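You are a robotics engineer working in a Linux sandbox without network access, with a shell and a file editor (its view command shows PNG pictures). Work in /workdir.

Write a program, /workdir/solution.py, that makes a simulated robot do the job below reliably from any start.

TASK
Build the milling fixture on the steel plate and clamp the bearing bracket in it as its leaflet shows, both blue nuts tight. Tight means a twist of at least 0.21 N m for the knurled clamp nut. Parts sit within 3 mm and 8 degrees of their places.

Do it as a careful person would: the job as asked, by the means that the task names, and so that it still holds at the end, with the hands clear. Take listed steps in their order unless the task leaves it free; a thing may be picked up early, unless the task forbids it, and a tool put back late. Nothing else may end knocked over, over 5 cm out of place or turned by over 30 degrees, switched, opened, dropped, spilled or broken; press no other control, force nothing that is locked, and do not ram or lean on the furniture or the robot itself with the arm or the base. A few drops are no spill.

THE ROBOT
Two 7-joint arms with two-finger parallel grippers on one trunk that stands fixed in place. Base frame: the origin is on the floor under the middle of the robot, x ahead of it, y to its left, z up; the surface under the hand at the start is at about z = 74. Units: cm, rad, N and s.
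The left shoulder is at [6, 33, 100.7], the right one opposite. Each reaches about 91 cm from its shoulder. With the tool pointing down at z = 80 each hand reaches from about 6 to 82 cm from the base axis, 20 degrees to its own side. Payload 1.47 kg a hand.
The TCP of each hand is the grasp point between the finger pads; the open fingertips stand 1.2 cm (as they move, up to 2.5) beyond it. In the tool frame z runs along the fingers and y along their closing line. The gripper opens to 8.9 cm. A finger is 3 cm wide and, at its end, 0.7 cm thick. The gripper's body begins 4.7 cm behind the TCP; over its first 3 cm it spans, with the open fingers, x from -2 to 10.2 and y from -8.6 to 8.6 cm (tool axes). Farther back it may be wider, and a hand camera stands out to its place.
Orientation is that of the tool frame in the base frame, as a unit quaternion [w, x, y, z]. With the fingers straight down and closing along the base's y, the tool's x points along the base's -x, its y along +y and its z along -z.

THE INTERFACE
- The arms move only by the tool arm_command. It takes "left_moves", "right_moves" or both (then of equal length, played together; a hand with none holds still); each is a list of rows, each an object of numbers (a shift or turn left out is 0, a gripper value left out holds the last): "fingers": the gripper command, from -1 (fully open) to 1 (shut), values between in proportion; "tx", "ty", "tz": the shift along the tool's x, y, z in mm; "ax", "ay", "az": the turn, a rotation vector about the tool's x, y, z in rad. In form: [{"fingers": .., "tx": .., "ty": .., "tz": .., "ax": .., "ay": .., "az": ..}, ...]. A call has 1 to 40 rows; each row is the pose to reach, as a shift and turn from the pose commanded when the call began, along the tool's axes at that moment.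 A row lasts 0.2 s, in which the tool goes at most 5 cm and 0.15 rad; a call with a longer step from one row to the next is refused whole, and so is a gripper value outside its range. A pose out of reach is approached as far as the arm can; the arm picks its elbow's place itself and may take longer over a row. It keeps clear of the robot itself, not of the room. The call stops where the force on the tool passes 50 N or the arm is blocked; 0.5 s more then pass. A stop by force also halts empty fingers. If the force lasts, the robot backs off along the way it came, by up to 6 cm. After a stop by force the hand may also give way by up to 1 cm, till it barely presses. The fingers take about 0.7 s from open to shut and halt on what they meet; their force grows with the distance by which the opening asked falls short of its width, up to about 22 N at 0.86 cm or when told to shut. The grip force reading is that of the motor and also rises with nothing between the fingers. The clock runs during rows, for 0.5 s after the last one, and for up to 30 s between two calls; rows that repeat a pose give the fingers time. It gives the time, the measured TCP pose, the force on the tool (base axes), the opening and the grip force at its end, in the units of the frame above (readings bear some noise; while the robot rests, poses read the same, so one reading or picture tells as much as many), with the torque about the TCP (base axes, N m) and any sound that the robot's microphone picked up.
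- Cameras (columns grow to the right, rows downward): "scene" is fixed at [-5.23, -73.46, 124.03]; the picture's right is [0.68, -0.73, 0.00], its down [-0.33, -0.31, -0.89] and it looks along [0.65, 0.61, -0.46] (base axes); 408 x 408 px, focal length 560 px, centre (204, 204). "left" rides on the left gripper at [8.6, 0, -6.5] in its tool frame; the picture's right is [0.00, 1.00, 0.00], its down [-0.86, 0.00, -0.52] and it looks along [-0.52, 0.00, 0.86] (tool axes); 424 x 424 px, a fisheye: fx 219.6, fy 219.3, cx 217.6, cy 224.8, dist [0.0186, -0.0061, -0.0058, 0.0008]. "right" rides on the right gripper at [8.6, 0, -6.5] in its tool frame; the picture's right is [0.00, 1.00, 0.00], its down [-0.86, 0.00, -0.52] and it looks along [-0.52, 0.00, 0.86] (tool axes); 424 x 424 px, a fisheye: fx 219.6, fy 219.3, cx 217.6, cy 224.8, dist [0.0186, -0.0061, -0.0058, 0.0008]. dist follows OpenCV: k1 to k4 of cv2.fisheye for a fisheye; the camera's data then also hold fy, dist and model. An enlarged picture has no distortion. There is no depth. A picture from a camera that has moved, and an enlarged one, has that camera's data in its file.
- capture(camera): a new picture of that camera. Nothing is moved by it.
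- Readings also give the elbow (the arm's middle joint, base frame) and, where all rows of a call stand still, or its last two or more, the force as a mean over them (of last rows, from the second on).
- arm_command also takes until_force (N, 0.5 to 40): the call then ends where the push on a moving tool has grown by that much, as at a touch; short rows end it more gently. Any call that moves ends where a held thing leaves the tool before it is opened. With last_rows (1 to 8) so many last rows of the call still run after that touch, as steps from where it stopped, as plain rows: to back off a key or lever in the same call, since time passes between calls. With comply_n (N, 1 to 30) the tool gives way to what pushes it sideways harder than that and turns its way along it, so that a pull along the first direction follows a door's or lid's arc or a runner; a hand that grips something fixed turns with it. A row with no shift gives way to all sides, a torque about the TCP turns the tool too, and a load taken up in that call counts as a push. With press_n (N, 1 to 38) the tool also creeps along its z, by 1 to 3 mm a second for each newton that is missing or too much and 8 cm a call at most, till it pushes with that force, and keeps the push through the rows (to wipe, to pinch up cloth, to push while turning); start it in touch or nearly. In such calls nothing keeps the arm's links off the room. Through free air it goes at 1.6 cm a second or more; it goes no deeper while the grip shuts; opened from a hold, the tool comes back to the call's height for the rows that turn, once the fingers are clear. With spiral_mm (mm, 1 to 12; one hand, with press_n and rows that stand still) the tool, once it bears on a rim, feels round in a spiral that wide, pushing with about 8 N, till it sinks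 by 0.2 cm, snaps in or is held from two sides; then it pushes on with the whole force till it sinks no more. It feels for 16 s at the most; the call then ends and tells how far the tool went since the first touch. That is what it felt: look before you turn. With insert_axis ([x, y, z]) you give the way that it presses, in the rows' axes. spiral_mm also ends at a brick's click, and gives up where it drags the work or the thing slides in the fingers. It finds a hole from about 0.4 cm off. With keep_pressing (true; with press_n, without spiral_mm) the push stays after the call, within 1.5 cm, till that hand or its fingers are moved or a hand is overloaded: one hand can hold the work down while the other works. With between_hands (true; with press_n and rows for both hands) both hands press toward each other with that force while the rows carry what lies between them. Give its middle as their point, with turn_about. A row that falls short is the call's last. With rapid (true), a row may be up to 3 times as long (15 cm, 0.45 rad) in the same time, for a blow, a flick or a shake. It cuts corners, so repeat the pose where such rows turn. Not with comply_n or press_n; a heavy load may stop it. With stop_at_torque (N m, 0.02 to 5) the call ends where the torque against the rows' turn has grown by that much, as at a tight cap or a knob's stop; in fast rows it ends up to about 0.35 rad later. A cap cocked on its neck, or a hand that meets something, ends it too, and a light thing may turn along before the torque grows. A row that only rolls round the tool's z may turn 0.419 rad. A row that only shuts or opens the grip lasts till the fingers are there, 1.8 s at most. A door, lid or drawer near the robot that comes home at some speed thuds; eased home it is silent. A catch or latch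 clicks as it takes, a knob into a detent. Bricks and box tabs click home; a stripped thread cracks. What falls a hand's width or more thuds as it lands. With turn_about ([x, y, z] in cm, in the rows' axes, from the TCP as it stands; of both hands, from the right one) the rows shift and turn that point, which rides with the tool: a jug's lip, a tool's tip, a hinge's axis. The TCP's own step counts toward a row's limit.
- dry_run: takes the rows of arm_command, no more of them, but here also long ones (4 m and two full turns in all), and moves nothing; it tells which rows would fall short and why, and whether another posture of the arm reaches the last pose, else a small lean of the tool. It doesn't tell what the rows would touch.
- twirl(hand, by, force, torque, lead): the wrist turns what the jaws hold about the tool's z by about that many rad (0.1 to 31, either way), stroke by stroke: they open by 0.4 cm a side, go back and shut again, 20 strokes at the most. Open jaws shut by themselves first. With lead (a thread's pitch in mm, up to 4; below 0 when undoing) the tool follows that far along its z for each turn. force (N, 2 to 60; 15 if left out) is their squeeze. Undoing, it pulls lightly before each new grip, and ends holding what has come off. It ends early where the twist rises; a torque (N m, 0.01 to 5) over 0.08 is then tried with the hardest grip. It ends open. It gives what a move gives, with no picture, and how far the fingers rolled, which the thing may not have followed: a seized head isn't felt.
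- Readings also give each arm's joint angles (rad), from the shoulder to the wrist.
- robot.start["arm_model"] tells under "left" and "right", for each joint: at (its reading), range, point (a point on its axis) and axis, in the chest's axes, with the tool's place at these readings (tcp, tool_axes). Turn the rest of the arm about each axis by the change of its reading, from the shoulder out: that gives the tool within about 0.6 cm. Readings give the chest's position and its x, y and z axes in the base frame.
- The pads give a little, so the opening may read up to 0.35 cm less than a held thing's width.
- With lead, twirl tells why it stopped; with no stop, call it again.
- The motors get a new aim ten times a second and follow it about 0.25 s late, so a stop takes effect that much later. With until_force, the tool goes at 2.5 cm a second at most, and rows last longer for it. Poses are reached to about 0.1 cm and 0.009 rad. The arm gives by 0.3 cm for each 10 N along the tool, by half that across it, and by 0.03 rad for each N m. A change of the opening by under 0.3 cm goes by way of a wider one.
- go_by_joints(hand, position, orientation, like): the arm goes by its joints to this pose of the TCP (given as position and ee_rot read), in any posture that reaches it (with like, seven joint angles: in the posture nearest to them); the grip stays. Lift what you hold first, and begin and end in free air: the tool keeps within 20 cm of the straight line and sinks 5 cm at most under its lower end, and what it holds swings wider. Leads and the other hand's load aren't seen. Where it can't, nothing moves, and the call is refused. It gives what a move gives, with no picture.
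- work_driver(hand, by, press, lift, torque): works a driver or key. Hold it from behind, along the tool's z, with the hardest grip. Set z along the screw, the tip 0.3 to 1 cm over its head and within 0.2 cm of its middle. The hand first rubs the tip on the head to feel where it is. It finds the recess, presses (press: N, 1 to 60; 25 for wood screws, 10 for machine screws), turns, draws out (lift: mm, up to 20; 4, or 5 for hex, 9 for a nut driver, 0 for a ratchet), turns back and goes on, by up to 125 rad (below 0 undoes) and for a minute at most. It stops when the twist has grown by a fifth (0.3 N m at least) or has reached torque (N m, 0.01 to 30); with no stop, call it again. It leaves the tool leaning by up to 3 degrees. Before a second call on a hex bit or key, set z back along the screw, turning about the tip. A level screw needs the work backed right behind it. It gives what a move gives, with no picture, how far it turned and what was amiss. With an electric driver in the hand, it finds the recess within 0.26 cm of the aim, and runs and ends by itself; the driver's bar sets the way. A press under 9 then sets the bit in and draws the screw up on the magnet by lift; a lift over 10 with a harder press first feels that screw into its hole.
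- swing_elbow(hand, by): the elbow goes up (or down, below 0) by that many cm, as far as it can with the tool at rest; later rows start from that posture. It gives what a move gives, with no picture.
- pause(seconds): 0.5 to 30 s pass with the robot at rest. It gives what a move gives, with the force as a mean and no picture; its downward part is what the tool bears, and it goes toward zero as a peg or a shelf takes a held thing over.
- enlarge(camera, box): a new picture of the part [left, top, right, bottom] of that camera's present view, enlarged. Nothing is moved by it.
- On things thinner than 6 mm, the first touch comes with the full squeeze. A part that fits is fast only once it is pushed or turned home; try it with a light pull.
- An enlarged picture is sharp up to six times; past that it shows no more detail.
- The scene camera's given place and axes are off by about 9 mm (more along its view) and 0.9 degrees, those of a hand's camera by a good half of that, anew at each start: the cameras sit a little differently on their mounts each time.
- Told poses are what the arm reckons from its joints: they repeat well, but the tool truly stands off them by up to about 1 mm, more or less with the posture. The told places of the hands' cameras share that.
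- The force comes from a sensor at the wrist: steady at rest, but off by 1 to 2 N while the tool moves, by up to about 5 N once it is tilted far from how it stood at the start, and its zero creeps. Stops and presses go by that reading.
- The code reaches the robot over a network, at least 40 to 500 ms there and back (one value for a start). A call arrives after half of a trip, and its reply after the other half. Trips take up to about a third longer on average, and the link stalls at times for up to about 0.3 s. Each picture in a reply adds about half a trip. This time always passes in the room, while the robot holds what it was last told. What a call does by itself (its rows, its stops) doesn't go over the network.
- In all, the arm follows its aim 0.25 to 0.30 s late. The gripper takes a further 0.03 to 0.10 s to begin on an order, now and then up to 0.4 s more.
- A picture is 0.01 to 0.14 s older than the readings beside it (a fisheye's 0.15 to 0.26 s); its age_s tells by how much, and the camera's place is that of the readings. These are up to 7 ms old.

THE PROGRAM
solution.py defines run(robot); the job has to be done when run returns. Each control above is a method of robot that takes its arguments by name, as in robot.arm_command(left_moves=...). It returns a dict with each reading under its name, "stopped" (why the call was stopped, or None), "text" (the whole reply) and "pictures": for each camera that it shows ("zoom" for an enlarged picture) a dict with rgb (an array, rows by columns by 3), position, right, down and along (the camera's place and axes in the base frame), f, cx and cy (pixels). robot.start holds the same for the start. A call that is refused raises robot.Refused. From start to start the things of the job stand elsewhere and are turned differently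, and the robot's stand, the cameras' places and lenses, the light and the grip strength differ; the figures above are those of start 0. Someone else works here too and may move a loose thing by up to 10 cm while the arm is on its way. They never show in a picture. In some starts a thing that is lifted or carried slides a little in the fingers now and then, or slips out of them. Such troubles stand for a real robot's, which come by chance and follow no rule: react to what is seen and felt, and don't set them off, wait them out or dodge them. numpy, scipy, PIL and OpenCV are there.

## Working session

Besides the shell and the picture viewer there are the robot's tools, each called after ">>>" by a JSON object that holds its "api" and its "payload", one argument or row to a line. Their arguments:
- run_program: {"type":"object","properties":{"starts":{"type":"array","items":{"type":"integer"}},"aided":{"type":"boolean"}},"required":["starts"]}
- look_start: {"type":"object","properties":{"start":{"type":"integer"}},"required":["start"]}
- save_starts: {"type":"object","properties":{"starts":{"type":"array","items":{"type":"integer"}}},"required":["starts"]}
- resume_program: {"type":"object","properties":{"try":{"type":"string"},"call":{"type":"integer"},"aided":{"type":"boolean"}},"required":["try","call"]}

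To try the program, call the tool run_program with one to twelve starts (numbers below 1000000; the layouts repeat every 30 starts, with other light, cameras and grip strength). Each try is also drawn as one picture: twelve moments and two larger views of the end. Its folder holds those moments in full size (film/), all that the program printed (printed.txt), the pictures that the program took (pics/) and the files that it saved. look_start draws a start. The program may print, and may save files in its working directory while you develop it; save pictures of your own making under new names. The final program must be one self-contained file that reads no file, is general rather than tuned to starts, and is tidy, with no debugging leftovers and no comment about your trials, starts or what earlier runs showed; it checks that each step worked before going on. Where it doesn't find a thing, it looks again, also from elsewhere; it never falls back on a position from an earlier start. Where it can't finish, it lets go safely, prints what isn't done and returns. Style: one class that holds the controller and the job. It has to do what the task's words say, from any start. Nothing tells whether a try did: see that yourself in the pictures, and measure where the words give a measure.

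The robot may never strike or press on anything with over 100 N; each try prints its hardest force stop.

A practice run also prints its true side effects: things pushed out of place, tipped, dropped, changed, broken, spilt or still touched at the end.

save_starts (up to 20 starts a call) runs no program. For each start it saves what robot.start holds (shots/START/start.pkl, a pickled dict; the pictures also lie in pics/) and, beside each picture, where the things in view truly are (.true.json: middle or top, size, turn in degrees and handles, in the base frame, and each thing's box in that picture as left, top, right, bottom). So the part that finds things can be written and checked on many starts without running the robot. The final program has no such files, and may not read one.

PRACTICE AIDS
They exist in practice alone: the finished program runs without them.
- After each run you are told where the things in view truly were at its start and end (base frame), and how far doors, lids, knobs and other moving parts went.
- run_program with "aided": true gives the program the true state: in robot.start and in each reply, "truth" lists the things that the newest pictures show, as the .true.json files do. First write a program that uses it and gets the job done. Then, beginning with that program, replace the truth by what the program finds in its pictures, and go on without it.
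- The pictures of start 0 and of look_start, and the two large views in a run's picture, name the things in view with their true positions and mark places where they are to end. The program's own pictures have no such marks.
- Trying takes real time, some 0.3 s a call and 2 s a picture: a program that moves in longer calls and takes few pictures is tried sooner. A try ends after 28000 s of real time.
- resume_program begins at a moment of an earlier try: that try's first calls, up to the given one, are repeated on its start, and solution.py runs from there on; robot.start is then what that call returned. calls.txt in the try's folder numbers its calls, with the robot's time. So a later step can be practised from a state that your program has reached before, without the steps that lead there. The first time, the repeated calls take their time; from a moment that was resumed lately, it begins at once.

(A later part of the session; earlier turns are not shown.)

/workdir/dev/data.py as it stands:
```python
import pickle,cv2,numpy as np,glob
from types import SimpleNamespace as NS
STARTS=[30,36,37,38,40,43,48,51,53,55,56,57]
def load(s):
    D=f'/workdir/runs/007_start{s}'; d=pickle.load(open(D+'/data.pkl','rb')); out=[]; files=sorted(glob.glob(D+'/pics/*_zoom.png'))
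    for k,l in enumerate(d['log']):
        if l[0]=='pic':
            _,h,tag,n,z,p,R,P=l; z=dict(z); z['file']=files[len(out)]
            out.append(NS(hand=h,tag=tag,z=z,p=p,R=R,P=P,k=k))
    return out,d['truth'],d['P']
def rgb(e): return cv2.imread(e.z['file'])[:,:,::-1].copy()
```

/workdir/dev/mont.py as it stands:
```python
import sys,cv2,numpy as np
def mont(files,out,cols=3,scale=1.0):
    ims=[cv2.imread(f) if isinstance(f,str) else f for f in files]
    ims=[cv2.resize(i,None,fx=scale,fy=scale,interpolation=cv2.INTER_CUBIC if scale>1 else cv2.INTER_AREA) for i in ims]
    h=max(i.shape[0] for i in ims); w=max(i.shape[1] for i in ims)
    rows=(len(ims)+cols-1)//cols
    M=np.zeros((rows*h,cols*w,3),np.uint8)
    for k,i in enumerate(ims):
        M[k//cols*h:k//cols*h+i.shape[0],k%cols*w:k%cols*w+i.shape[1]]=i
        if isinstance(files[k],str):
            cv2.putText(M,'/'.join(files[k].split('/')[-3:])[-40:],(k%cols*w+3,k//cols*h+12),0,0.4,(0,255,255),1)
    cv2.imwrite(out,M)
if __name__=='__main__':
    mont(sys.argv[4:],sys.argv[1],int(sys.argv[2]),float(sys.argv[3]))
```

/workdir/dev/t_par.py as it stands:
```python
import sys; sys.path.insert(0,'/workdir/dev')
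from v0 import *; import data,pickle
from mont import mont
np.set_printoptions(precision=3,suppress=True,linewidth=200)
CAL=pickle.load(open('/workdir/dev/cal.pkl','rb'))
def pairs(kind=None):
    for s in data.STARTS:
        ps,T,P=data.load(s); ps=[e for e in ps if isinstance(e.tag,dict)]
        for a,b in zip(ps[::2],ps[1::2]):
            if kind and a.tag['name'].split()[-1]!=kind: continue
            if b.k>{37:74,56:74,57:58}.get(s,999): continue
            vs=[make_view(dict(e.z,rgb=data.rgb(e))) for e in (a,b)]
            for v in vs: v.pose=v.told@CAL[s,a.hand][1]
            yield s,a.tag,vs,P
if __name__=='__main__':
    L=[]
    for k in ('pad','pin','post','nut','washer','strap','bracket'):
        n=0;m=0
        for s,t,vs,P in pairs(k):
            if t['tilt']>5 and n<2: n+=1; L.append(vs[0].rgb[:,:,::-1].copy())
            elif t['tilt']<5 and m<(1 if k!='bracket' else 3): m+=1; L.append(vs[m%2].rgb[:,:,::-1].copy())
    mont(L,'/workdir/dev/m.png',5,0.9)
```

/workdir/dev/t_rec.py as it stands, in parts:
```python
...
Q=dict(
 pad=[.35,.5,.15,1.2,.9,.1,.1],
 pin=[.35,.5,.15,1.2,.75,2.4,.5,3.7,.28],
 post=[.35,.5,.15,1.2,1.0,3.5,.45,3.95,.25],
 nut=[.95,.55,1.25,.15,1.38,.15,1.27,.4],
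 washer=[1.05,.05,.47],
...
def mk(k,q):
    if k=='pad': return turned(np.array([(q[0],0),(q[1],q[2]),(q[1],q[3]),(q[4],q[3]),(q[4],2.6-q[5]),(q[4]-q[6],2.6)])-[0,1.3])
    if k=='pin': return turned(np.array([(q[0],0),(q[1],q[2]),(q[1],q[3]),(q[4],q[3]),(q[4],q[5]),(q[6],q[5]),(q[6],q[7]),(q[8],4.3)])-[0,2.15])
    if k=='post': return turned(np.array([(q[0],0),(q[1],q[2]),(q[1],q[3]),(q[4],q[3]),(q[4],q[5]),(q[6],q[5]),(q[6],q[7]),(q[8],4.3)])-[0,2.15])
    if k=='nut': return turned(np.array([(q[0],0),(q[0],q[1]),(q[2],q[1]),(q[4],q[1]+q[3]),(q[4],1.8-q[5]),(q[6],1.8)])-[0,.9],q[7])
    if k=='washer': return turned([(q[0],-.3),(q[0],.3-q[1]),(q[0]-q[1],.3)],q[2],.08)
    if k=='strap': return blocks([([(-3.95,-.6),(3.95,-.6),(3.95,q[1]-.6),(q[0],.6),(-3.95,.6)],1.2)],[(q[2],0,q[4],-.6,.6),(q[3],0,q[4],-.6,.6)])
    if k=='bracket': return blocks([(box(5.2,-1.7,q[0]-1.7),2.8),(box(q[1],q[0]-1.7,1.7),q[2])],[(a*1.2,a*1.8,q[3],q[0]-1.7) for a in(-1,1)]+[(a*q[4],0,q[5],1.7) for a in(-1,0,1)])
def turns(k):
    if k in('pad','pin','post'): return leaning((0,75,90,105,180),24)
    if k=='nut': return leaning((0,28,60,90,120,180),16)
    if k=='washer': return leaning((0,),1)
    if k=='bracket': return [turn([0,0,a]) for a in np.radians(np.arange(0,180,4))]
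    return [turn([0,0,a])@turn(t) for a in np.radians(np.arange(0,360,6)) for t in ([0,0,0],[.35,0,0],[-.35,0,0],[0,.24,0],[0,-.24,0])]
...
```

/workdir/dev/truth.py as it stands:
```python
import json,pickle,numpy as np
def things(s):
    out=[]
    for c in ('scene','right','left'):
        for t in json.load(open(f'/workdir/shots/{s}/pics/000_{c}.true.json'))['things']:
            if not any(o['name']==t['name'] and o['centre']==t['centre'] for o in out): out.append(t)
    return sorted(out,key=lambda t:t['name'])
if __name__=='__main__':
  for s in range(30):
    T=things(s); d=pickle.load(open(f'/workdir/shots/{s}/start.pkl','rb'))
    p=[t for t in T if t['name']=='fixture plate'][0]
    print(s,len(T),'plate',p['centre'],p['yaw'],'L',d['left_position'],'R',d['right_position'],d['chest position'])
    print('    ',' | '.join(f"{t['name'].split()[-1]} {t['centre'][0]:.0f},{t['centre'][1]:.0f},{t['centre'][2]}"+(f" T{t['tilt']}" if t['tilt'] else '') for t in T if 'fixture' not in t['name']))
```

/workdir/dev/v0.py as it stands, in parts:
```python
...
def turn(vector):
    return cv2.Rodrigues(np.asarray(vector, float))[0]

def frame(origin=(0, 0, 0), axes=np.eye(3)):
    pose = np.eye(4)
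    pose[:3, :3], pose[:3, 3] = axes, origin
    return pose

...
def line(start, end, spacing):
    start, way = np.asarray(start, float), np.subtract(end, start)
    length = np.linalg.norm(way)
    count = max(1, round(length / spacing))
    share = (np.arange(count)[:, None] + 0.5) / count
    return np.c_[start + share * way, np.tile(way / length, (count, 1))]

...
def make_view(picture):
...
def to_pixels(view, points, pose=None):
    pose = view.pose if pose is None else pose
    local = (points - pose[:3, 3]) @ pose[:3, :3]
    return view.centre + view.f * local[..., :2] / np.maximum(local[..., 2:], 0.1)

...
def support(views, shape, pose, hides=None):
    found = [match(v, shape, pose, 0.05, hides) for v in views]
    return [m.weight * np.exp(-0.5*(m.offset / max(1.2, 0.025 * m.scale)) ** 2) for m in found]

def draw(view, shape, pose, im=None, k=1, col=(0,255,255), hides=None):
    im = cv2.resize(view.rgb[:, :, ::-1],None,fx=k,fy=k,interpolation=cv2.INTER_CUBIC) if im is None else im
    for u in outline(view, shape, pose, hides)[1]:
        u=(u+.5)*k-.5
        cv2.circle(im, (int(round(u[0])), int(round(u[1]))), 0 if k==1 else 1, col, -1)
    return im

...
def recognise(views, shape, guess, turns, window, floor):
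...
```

View /workdir/dev/m.png

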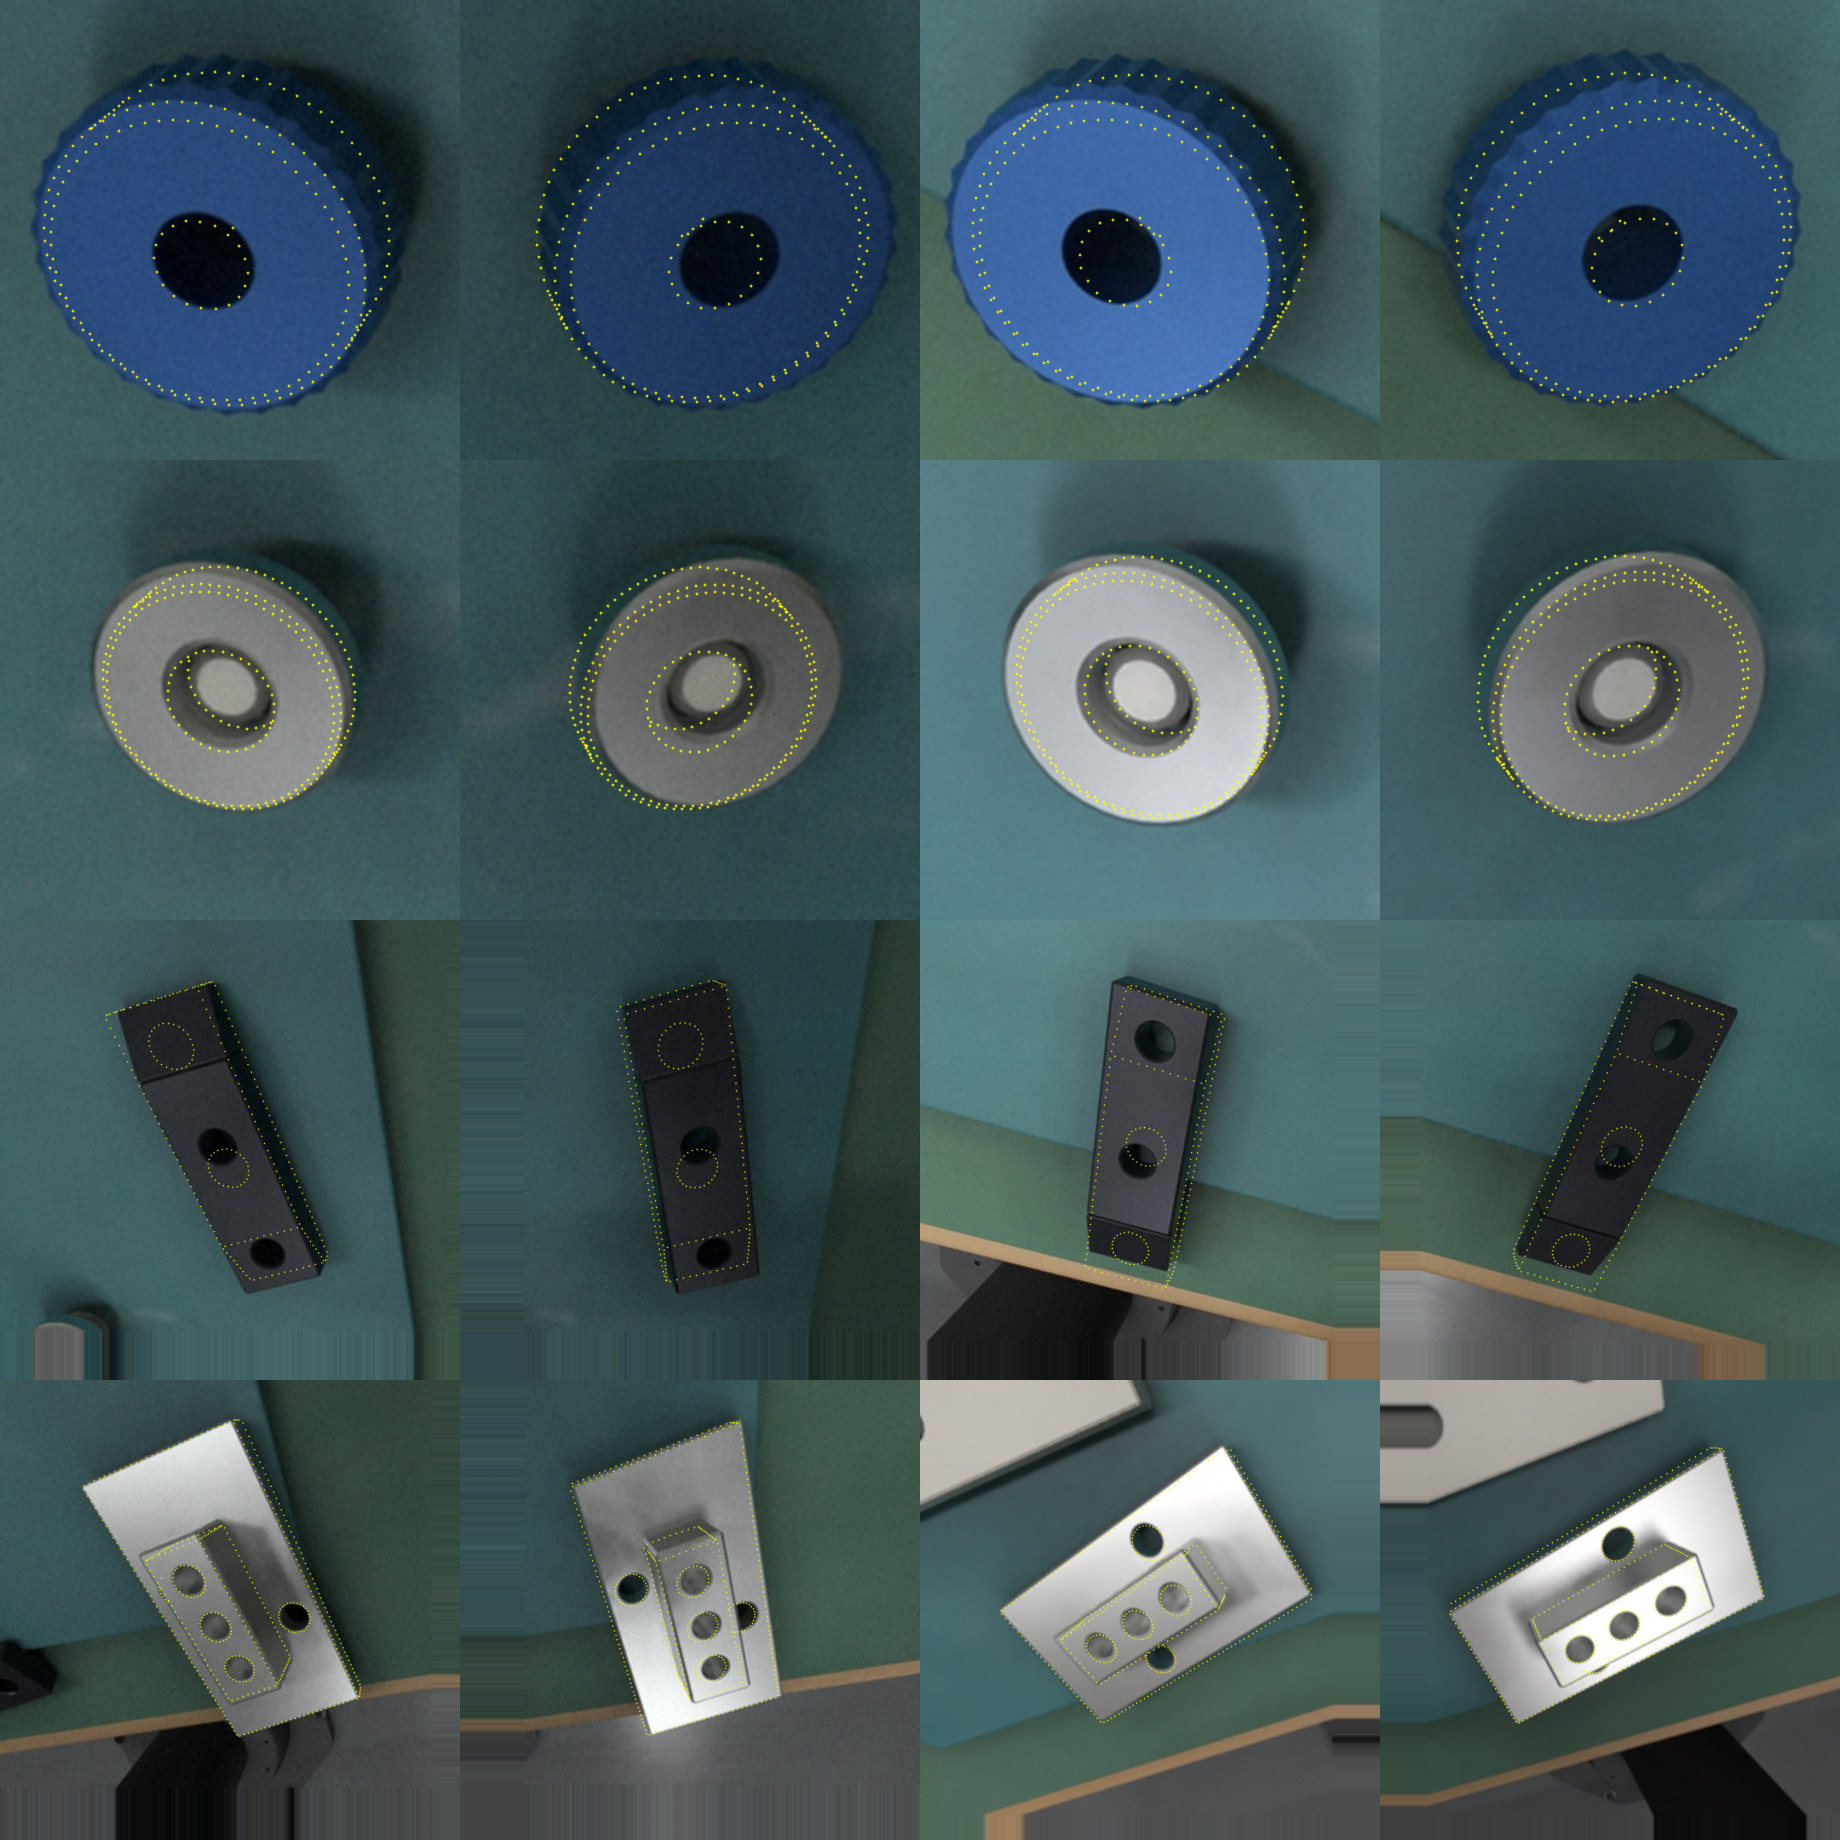

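```bash
cd /workdir && cat > dev/t_dim.py <<'EOF'
import sys; sys.path.insert(0,'/workdir/dev')
from t_rec import *
Q.update(nut=[.95,.55,1.3,.15,1.43,.15,1.31,.42],washer=[1.1,.05,.49],strap=[2.3,.5,-2.85,.4,.5])
k=sys.argv[1]; q=np.array(Q[k],float); S=[]
for s,t,vs,P in pairs(k):
    sh=mk(k,q)
    if t['tilt']<2:
        if sum(x[3] for x in S)>=10: continue
        p=frame(np.add(t['centre'],[0,0,.22]),turn([0,0,np.radians(t['yaw']+(180 if k=='strap' else 0))])); sp=[.5,.5,.3,.003,.003,.1]
    else:
        e,p=recognise(vs,sh,np.array(t['centre']),turns(k),.5,(74,75.1)); sp=[.5,.5,.3,.1,.1,.1]
        if abs(np.degrees(np.arccos(p[2,2]))-t['tilt'])>8: continue
    p=fit(vs,sh,p,sp,(.2,.12,.08,.05)); S.append([vs,p,sp,t['tilt']<2,t])
def score(q,keep=False):
    sh=mk(k,q); tot=0
    for x in S:
        p=fit(x[0],sh,x[1],x[2],(.08,.05)) if keep else x[1]
        if keep: x[1]=p
        tot+=np.concatenate(support(x[0],sh,p)).mean()
    return tot/len(S)
for step in (.08,.05,.03,.02,.02,.01,.01):
    best=score(q,True)
    for i in range(len(q)):
        for sg in(1,-1):
            for _ in range(4):
                c=q.copy(); c[i]+=sg*step
                try: v=score(c)
                except Exception: break
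                if v>best: best,q=v,c
                else: break
print(k,len(S),q.round(2).tolist(),'%.3f'%best)
for up in(True,False):
    d=[x[1][:3,3]-x[4]['centre'] for x in S if x[3]==up]
    if d: print(up,len(d),np.mean(d,0),np.std(d,0))
sh=mk(k,q); L=[]
for x in [x for x in S if x[3]][:2]+[x for x in S if not x[3]][:2]:
    v=x[0][0];p=x[1]; im=draw(v,sh,p,k=2); c=(to_pixels(v,p[:3,3])*2).astype(int); r=250 if k not in('strap','bracket') else 380
    L.append(cv2.resize(cv2.getRectSubPix(im,(2*r,2*r),tuple(map(float,c))),(460,460),interpolation=cv2.INTER_AREA))
mont(L,f'/workdir/dev/m_{k}.png',4,1)
EOF
(for k in pad pin post nut; do python3 dev/t_dim.py $k; done) > /tmp/a.txt 2>&1 & (for k in washer strap bracket; do python3 dev/t_dim.py $k; done) > /tmp/b.txt 2>&1; wait; cat /tmp/a.txt /tmp/b.txt; cd dev; python3 -c "
from mont import *
mont([cv2.imread(f'm_{k}.png') for k in ('pad','pin','post','nut')],'m.png',1,1)
mont([cv2.imread(f'm_{k}.png') for k in ('washer','strap','bracket')],'m2.png',1,1)"
```

```text
pad 14 [0.35, 0.5, 0.16, 1.2, 0.9, 0.1, 0.1] 0.655
True 10 [-0.026 -0.022  0.137] [0.069 0.053 0.071]
False 4 [0.035 0.016 0.099] [0.084 0.085 0.043]
pin 14 [0.36, 0.5, 0.15, 1.2, 0.75, 2.4, 0.49, 3.82, 0.28] 0.565
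True 10 [ 0.016 -0.003  0.248] [0.078 0.099 0.081]
False 4 [0.018 0.063 0.223] [0.104 0.113 0.312]
post 13 [0.33, 0.49, 0.15, 1.19, 1.0, 3.52, 0.4, 3.98, 0.27] 0.587
True 10 [-0.014 -0.004  0.191] [0.093 0.072 0.092]
False 3 [0.083 0.111 0.105] [0.073 0.061 0.013]
nut 14 [1.01, 0.49, 0.99, 0.13, 1.44, 0.14, 1.36, 0.41] 0.493
True 10 [0.087 0.004 0.16 ] [0.054 0.053 0.06 ]
False 4 [-0.016 -0.021  0.17 ] [0.156 0.071 0.067]
washer 10 [1.08, 0.0, 0.49] 0.586
True 10 [0.119 0.001 0.16 ] [0.068 0.08  0.083]
strap 15 [2.28, 0.5, -2.85, 0.34, 0.49] 0.619
True 10 [0.056 0.027 0.103] [0.08  0.073 0.067]
False 5 [ 0.101 -0.029  0.068] [0.155 0.061 0.017]
bracket 10 [0.93, 2.79, 0.96, 0.56, 1.6, 0.48] 0.609
True 10 [ 0.027 -0.016  0.072] [0.068 0.078 0.059]
```

View /workdir/dev/m.png

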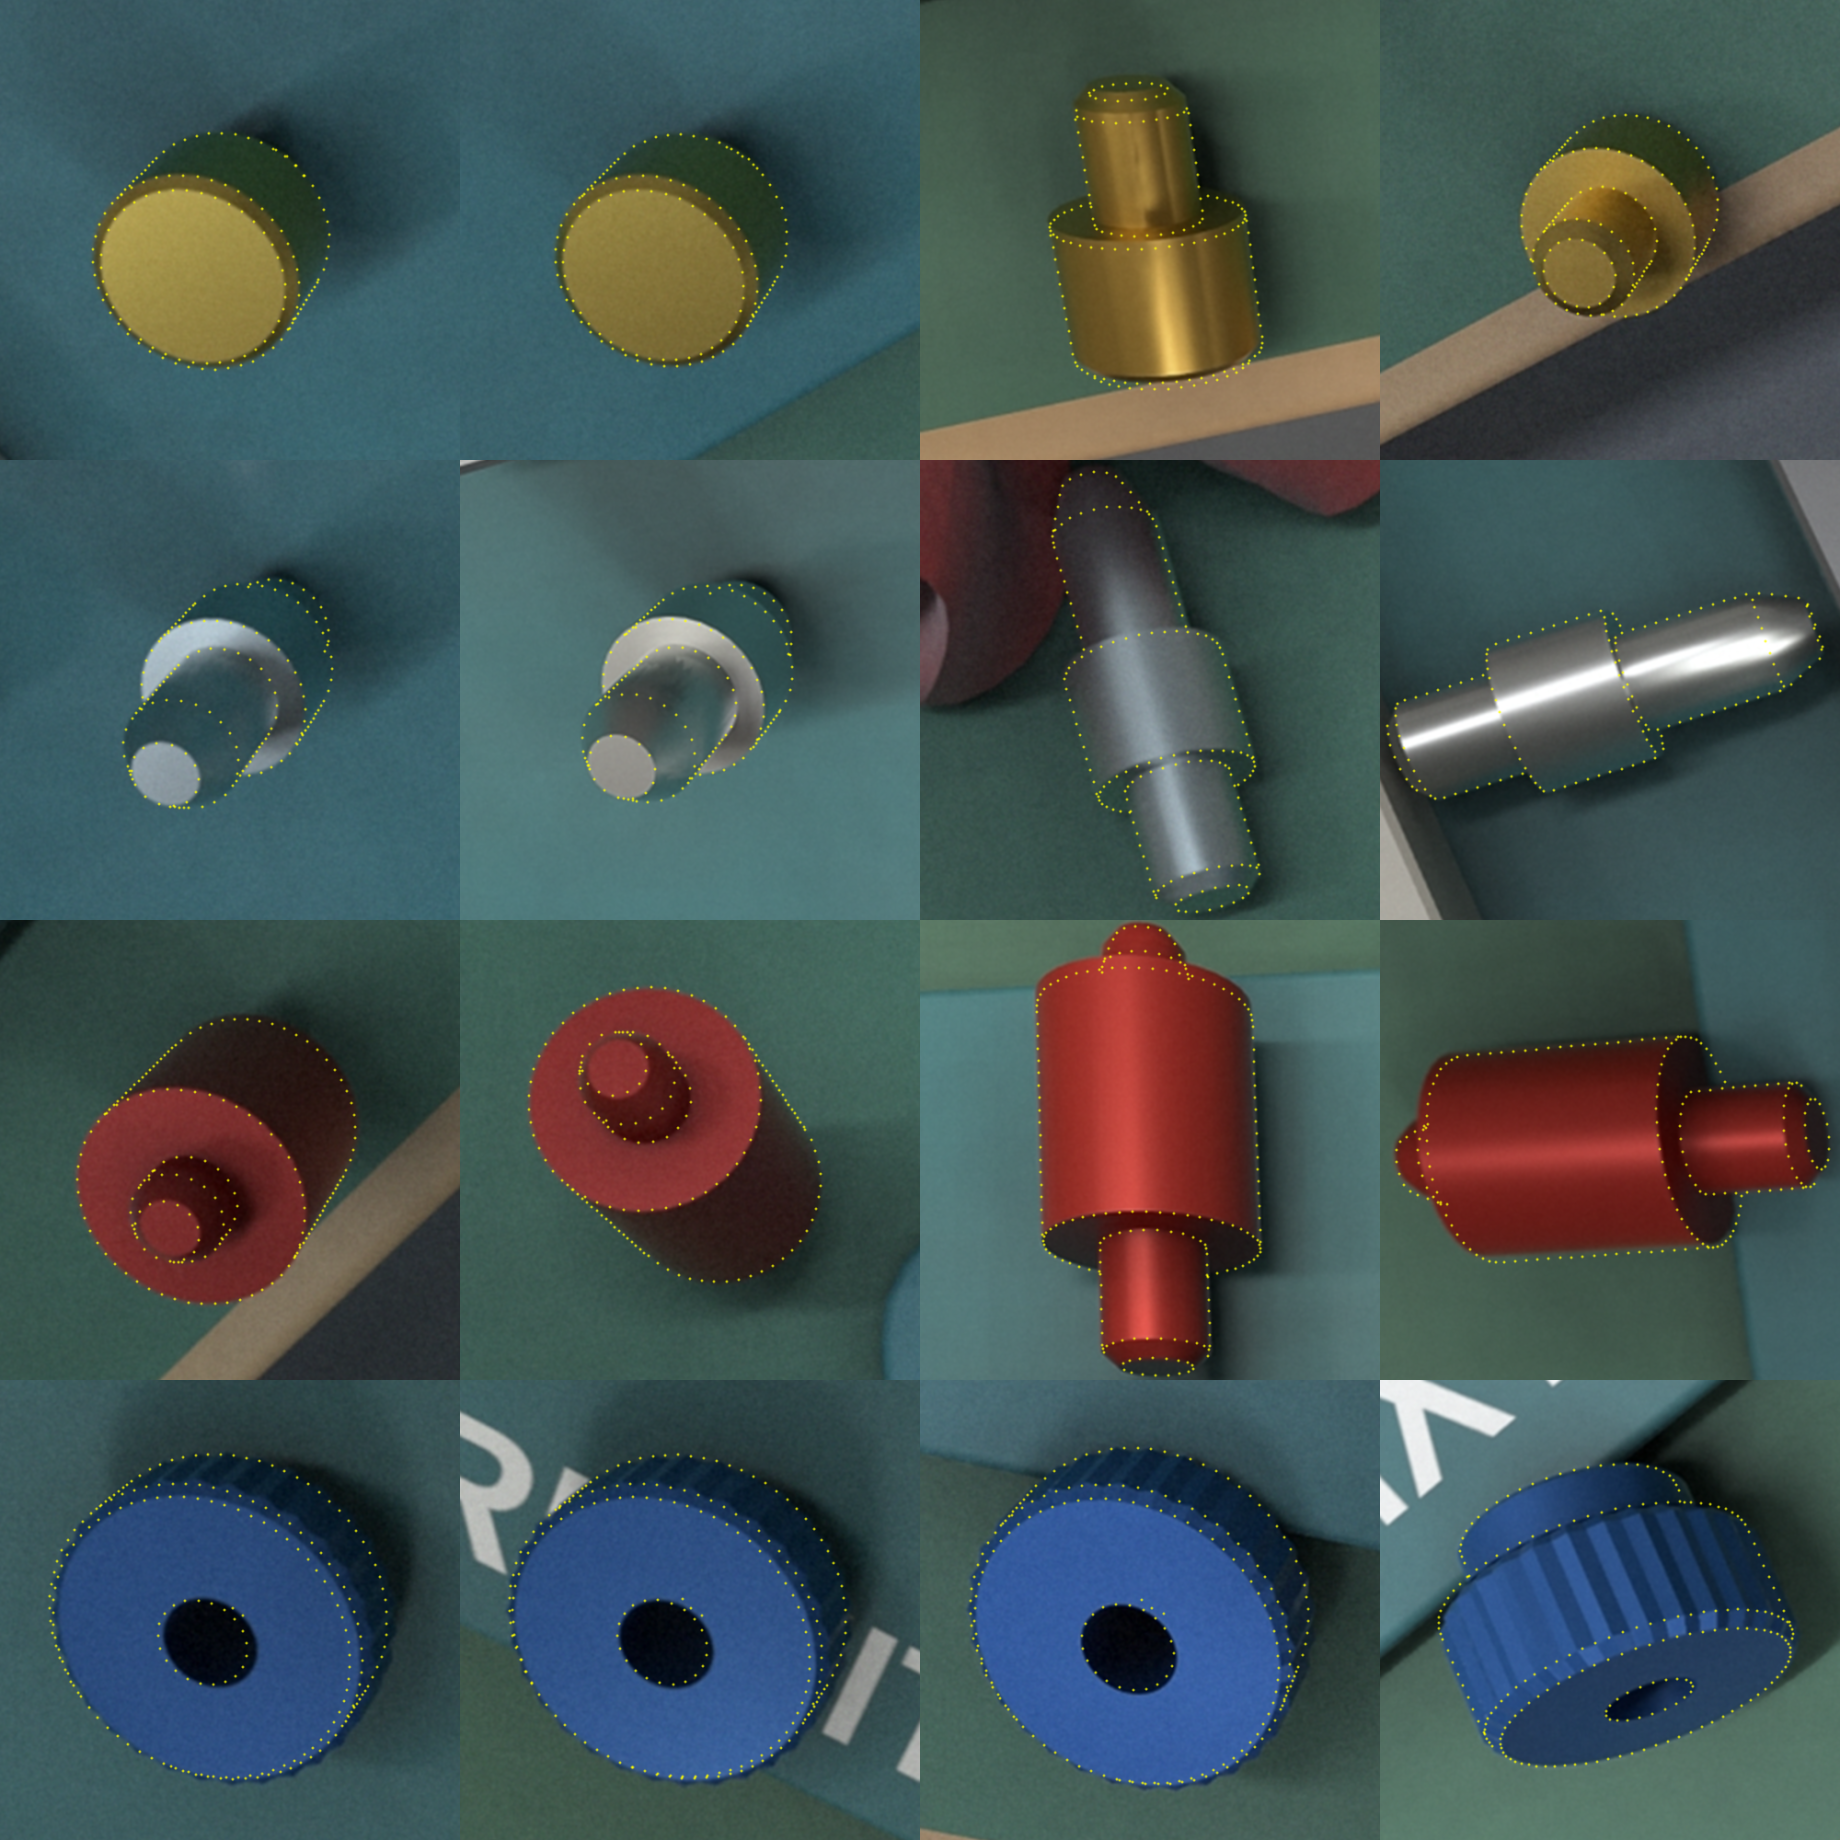

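```bash
cd /workdir
cat > dev/t_tiles.py <<'EOF'
import sys; sys.path.insert(0,'/workdir/dev')
import data; from mont import mont; import cv2
L=[]
for s in map(int,sys.argv[1:]):
    ps,T,P=data.load(s); t=[e for e in ps if e.tag=='tile']; t.sort(key=lambda e:(-e.P[0],-e.P[1])); L+=[cv2.imread(e.z['file']) for e in t]
mont(L,'/workdir/dev/m.png',5,0.9)
EOF
python3 dev/t_tiles.py 40 51; python3 dev/truth.py | grep plate | awk '{print $1,$4,$5}' | tr '\n' ' '
```

```text
0 [62.0, -8.0, 1 [67.0, -8.0, 2 [62.0, -3.0, 3 [62.0, 7.0, 4 [67.0, -8.0, 5 [67.0, 2.0, 6 [72.0, 7.0, 7 [67.0, -8.0, 8 [67.0, 2.0, 9 [67.0, -13.0, 10 [72.0, -13.0, 11 [67.0, -8.0, 12 [62.0, -3.0, 13 [67.0, -3.0, 14 [62.0, -3.0, 15 [62.0, 2.0, 16 [62.0, -8.0, 17 [62.0, -3.0, 18 [62.0, 2.0, 19 [62.0, -8.0, 20 [62.0, -3.0, Traceback (most recent call last):
  File "/workdir/dev/truth.py", line 11, in <module>
    p=[t for t in T if t['name']=='fixture plate'][0]
      ~~~~~~~~~~~~~~~~~~~~~~~~~~~~~~~~~~~~~~~~~~~~^^^
IndexError: list index out of range
```

View /workdir/dev/m.png

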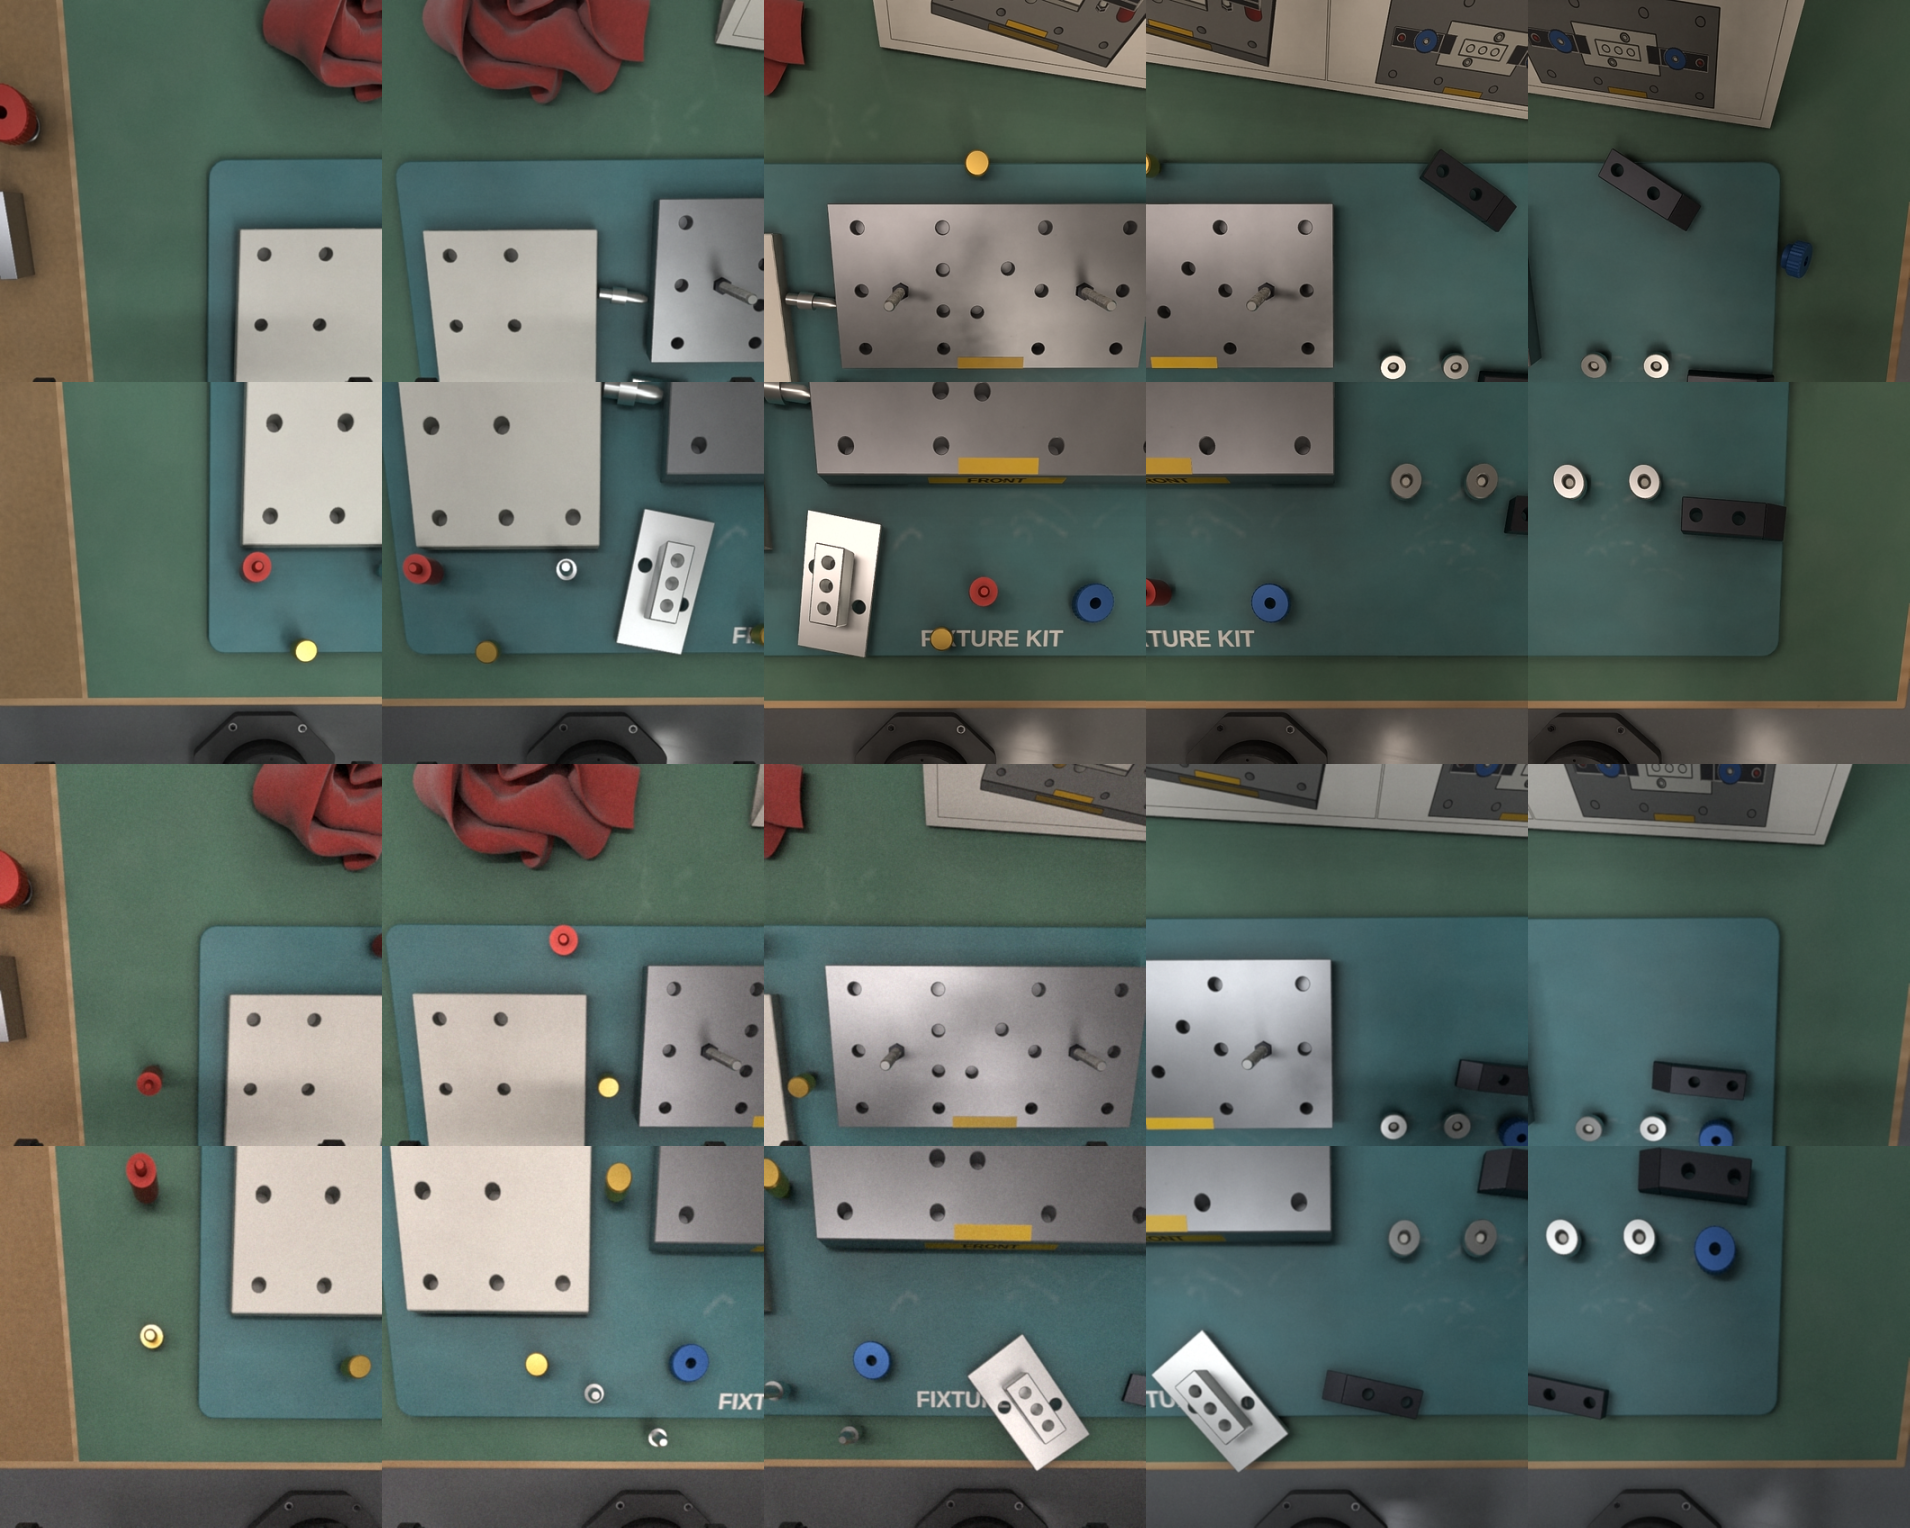

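```bash
cd /workdir && cat > dev/t_mos.py <<'EOF'
import sys; sys.path.insert(0,'/workdir/dev')
from t_par import *
def tiles(s):
    ps,T,P=data.load(s); out=[]
    for e in ps:
        if e.tag=='tile':
            v=make_view(dict(e.z,rgb=data.rgb(e))); v.pose=v.told@CAL[s,e.hand][1]; v.hand=e.hand; out.append(v)
    return out,T,P
if __name__=='__main__':
  L=[]
  for s,z in ((36,76.4),(48,74.8),(55,74.0)):
    vs,T,P=tiles(s); k=16
    U,V=np.meshgrid(np.arange(-55,52,1/k),np.arange(24,-30,-1/k)); X=np.dstack([P[0]+V,P[1]-U,0*U+z])
    im=np.zeros(U.shape+(3,),np.uint8); best=np.full(U.shape,1e9)
    for v in vs:
        px=to_pixels(v,X).astype(np.float32); d=np.abs(px-212).max(2); m=(d<best)&(d<211); im[m]=cv2.remap(v.rgb,px,None,1)[m][:,::-1]; best[m]=d[m]
    for u in range(-55,52,5): cv2.line(im,((u+55)*k,0),((u+55)*k,2000),(200,200,0),1); cv2.putText(im,str(u),((u+55)*k+2,14),0,.5,(255,255,255))
    for u in range(-30,24,5): cv2.line(im,(0,(24-u)*k),(2000,(24-u)*k),(200,200,0),1); cv2.putText(im,str(u),(2,(24-u)*k-2),0,.5,(255,255,255))
    L.append(im)
  mont(L[:2],'/workdir/dev/m.png',1,1);  mont(L[2:],'/workdir/dev/m2.png',1,1)
EOF
python3 dev/t_mos.py; python3 - <<'EOF'
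import sys; sys.path.insert(0,'/workdir/dev')
from truth import *
for s in range(30):
    T=things(s); w=[t['centre'] for t in T if t['name']=='thick washer']; p=[t['centre'] for t in T if t['name']=='fixture plate']
    if not p: p=[[77,7,0]]
    print(s,p[0][:2],[(t['name'][8:12],round(t['centre'][0]-p[0][0],1),round(t['centre'][1]-p[0][1],1),t['yaw'],t['size'] if s==0 else '') for t in T if 'fixture' in t['name'] and 'plate' not in t['name']])
EOF
```

```text
0 [62.0, -8.0] [('kit ', -5.0, 0.0, -90.0, [67.6, 29.6, 2.4])]
1 [67.0, -8.0] [('kit ', -5.0, 0.0, -90.0, '')]
2 [62.0, -3.0] [('kit ', -5.0, 0.0, -90.0, '')]
3 [62.0, 7.0] [('kit ', -5.0, 0.0, -90.0, '')]
4 [67.0, -8.0] [('kit ', -5.0, 0.0, -90.0, '')]
5 [67.0, 2.0] [('kit ', -5.0, 0.0, -90.0, '')]
6 [72.0, 7.0] [('kit ', -5.0, 0.0, -90.0, '')]
7 [67.0, -8.0] [('kit ', -5.0, 0.0, -90.0, '')]
8 [67.0, 2.0] [('kit ', -5.0, 0.0, -90.0, '')]
9 [67.0, -13.0] [('kit ', -5.0, 0.0, -90.0, '')]
10 [72.0, -13.0] [('kit ', -5.0, 0.0, -90.0, '')]
11 [67.0, -8.0] [('kit ', -5.0, 0.0, -90.0, '')]
12 [62.0, -3.0] [('kit ', -5.0, 0.0, -90.0, '')]
13 [67.0, -3.0] [('kit ', -5.0, 0.0, -90.0, '')]
14 [62.0, -3.0] [('kit ', -5.0, 0.0, -90.0, '')]
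15 [62.0, 2.0] [('kit ', -5.0, 0.0, -90.0, '')]
16 [62.0, -8.0] [('kit ', -5.0, 0.0, -90.0, '')]
17 [62.0, -3.0] [('kit ', -5.0, 0.0, -90.0, '')]
18 [62.0, 2.0] [('kit ', -5.0, 0.0, -90.0, '')]
19 [62.0, -8.0] []
20 [62.0, -3.0] [('kit ', -5.0, 0.0, -90.0, '')]
21 [77, 7] [('kit ', -5.0, 0.0, -90.0, '')]
22 [62.0, -3.0] [('kit ', -5.0, 0.0, -90.0, '')]
23 [62.0, 2.0] [('kit ', -5.0, 0.0, -90.0, '')]
24 [72.0, 2.0] [('kit ', -5.0, 0.0, -90.0, '')]
25 [62.0, -8.0] [('kit ', -5.0, 0.0, -90.0, '')]
26 [62.0, 2.0] [('kit ', -5.0, 0.0, -90.0, '')]
27 [77, 7] []
28 [77, 7] [('kit ', -15.0, -15.0, -90.0, '')]
29 [62.0, -13.0] [('kit ', -5.0, 0.0, -90.0, '')]
```

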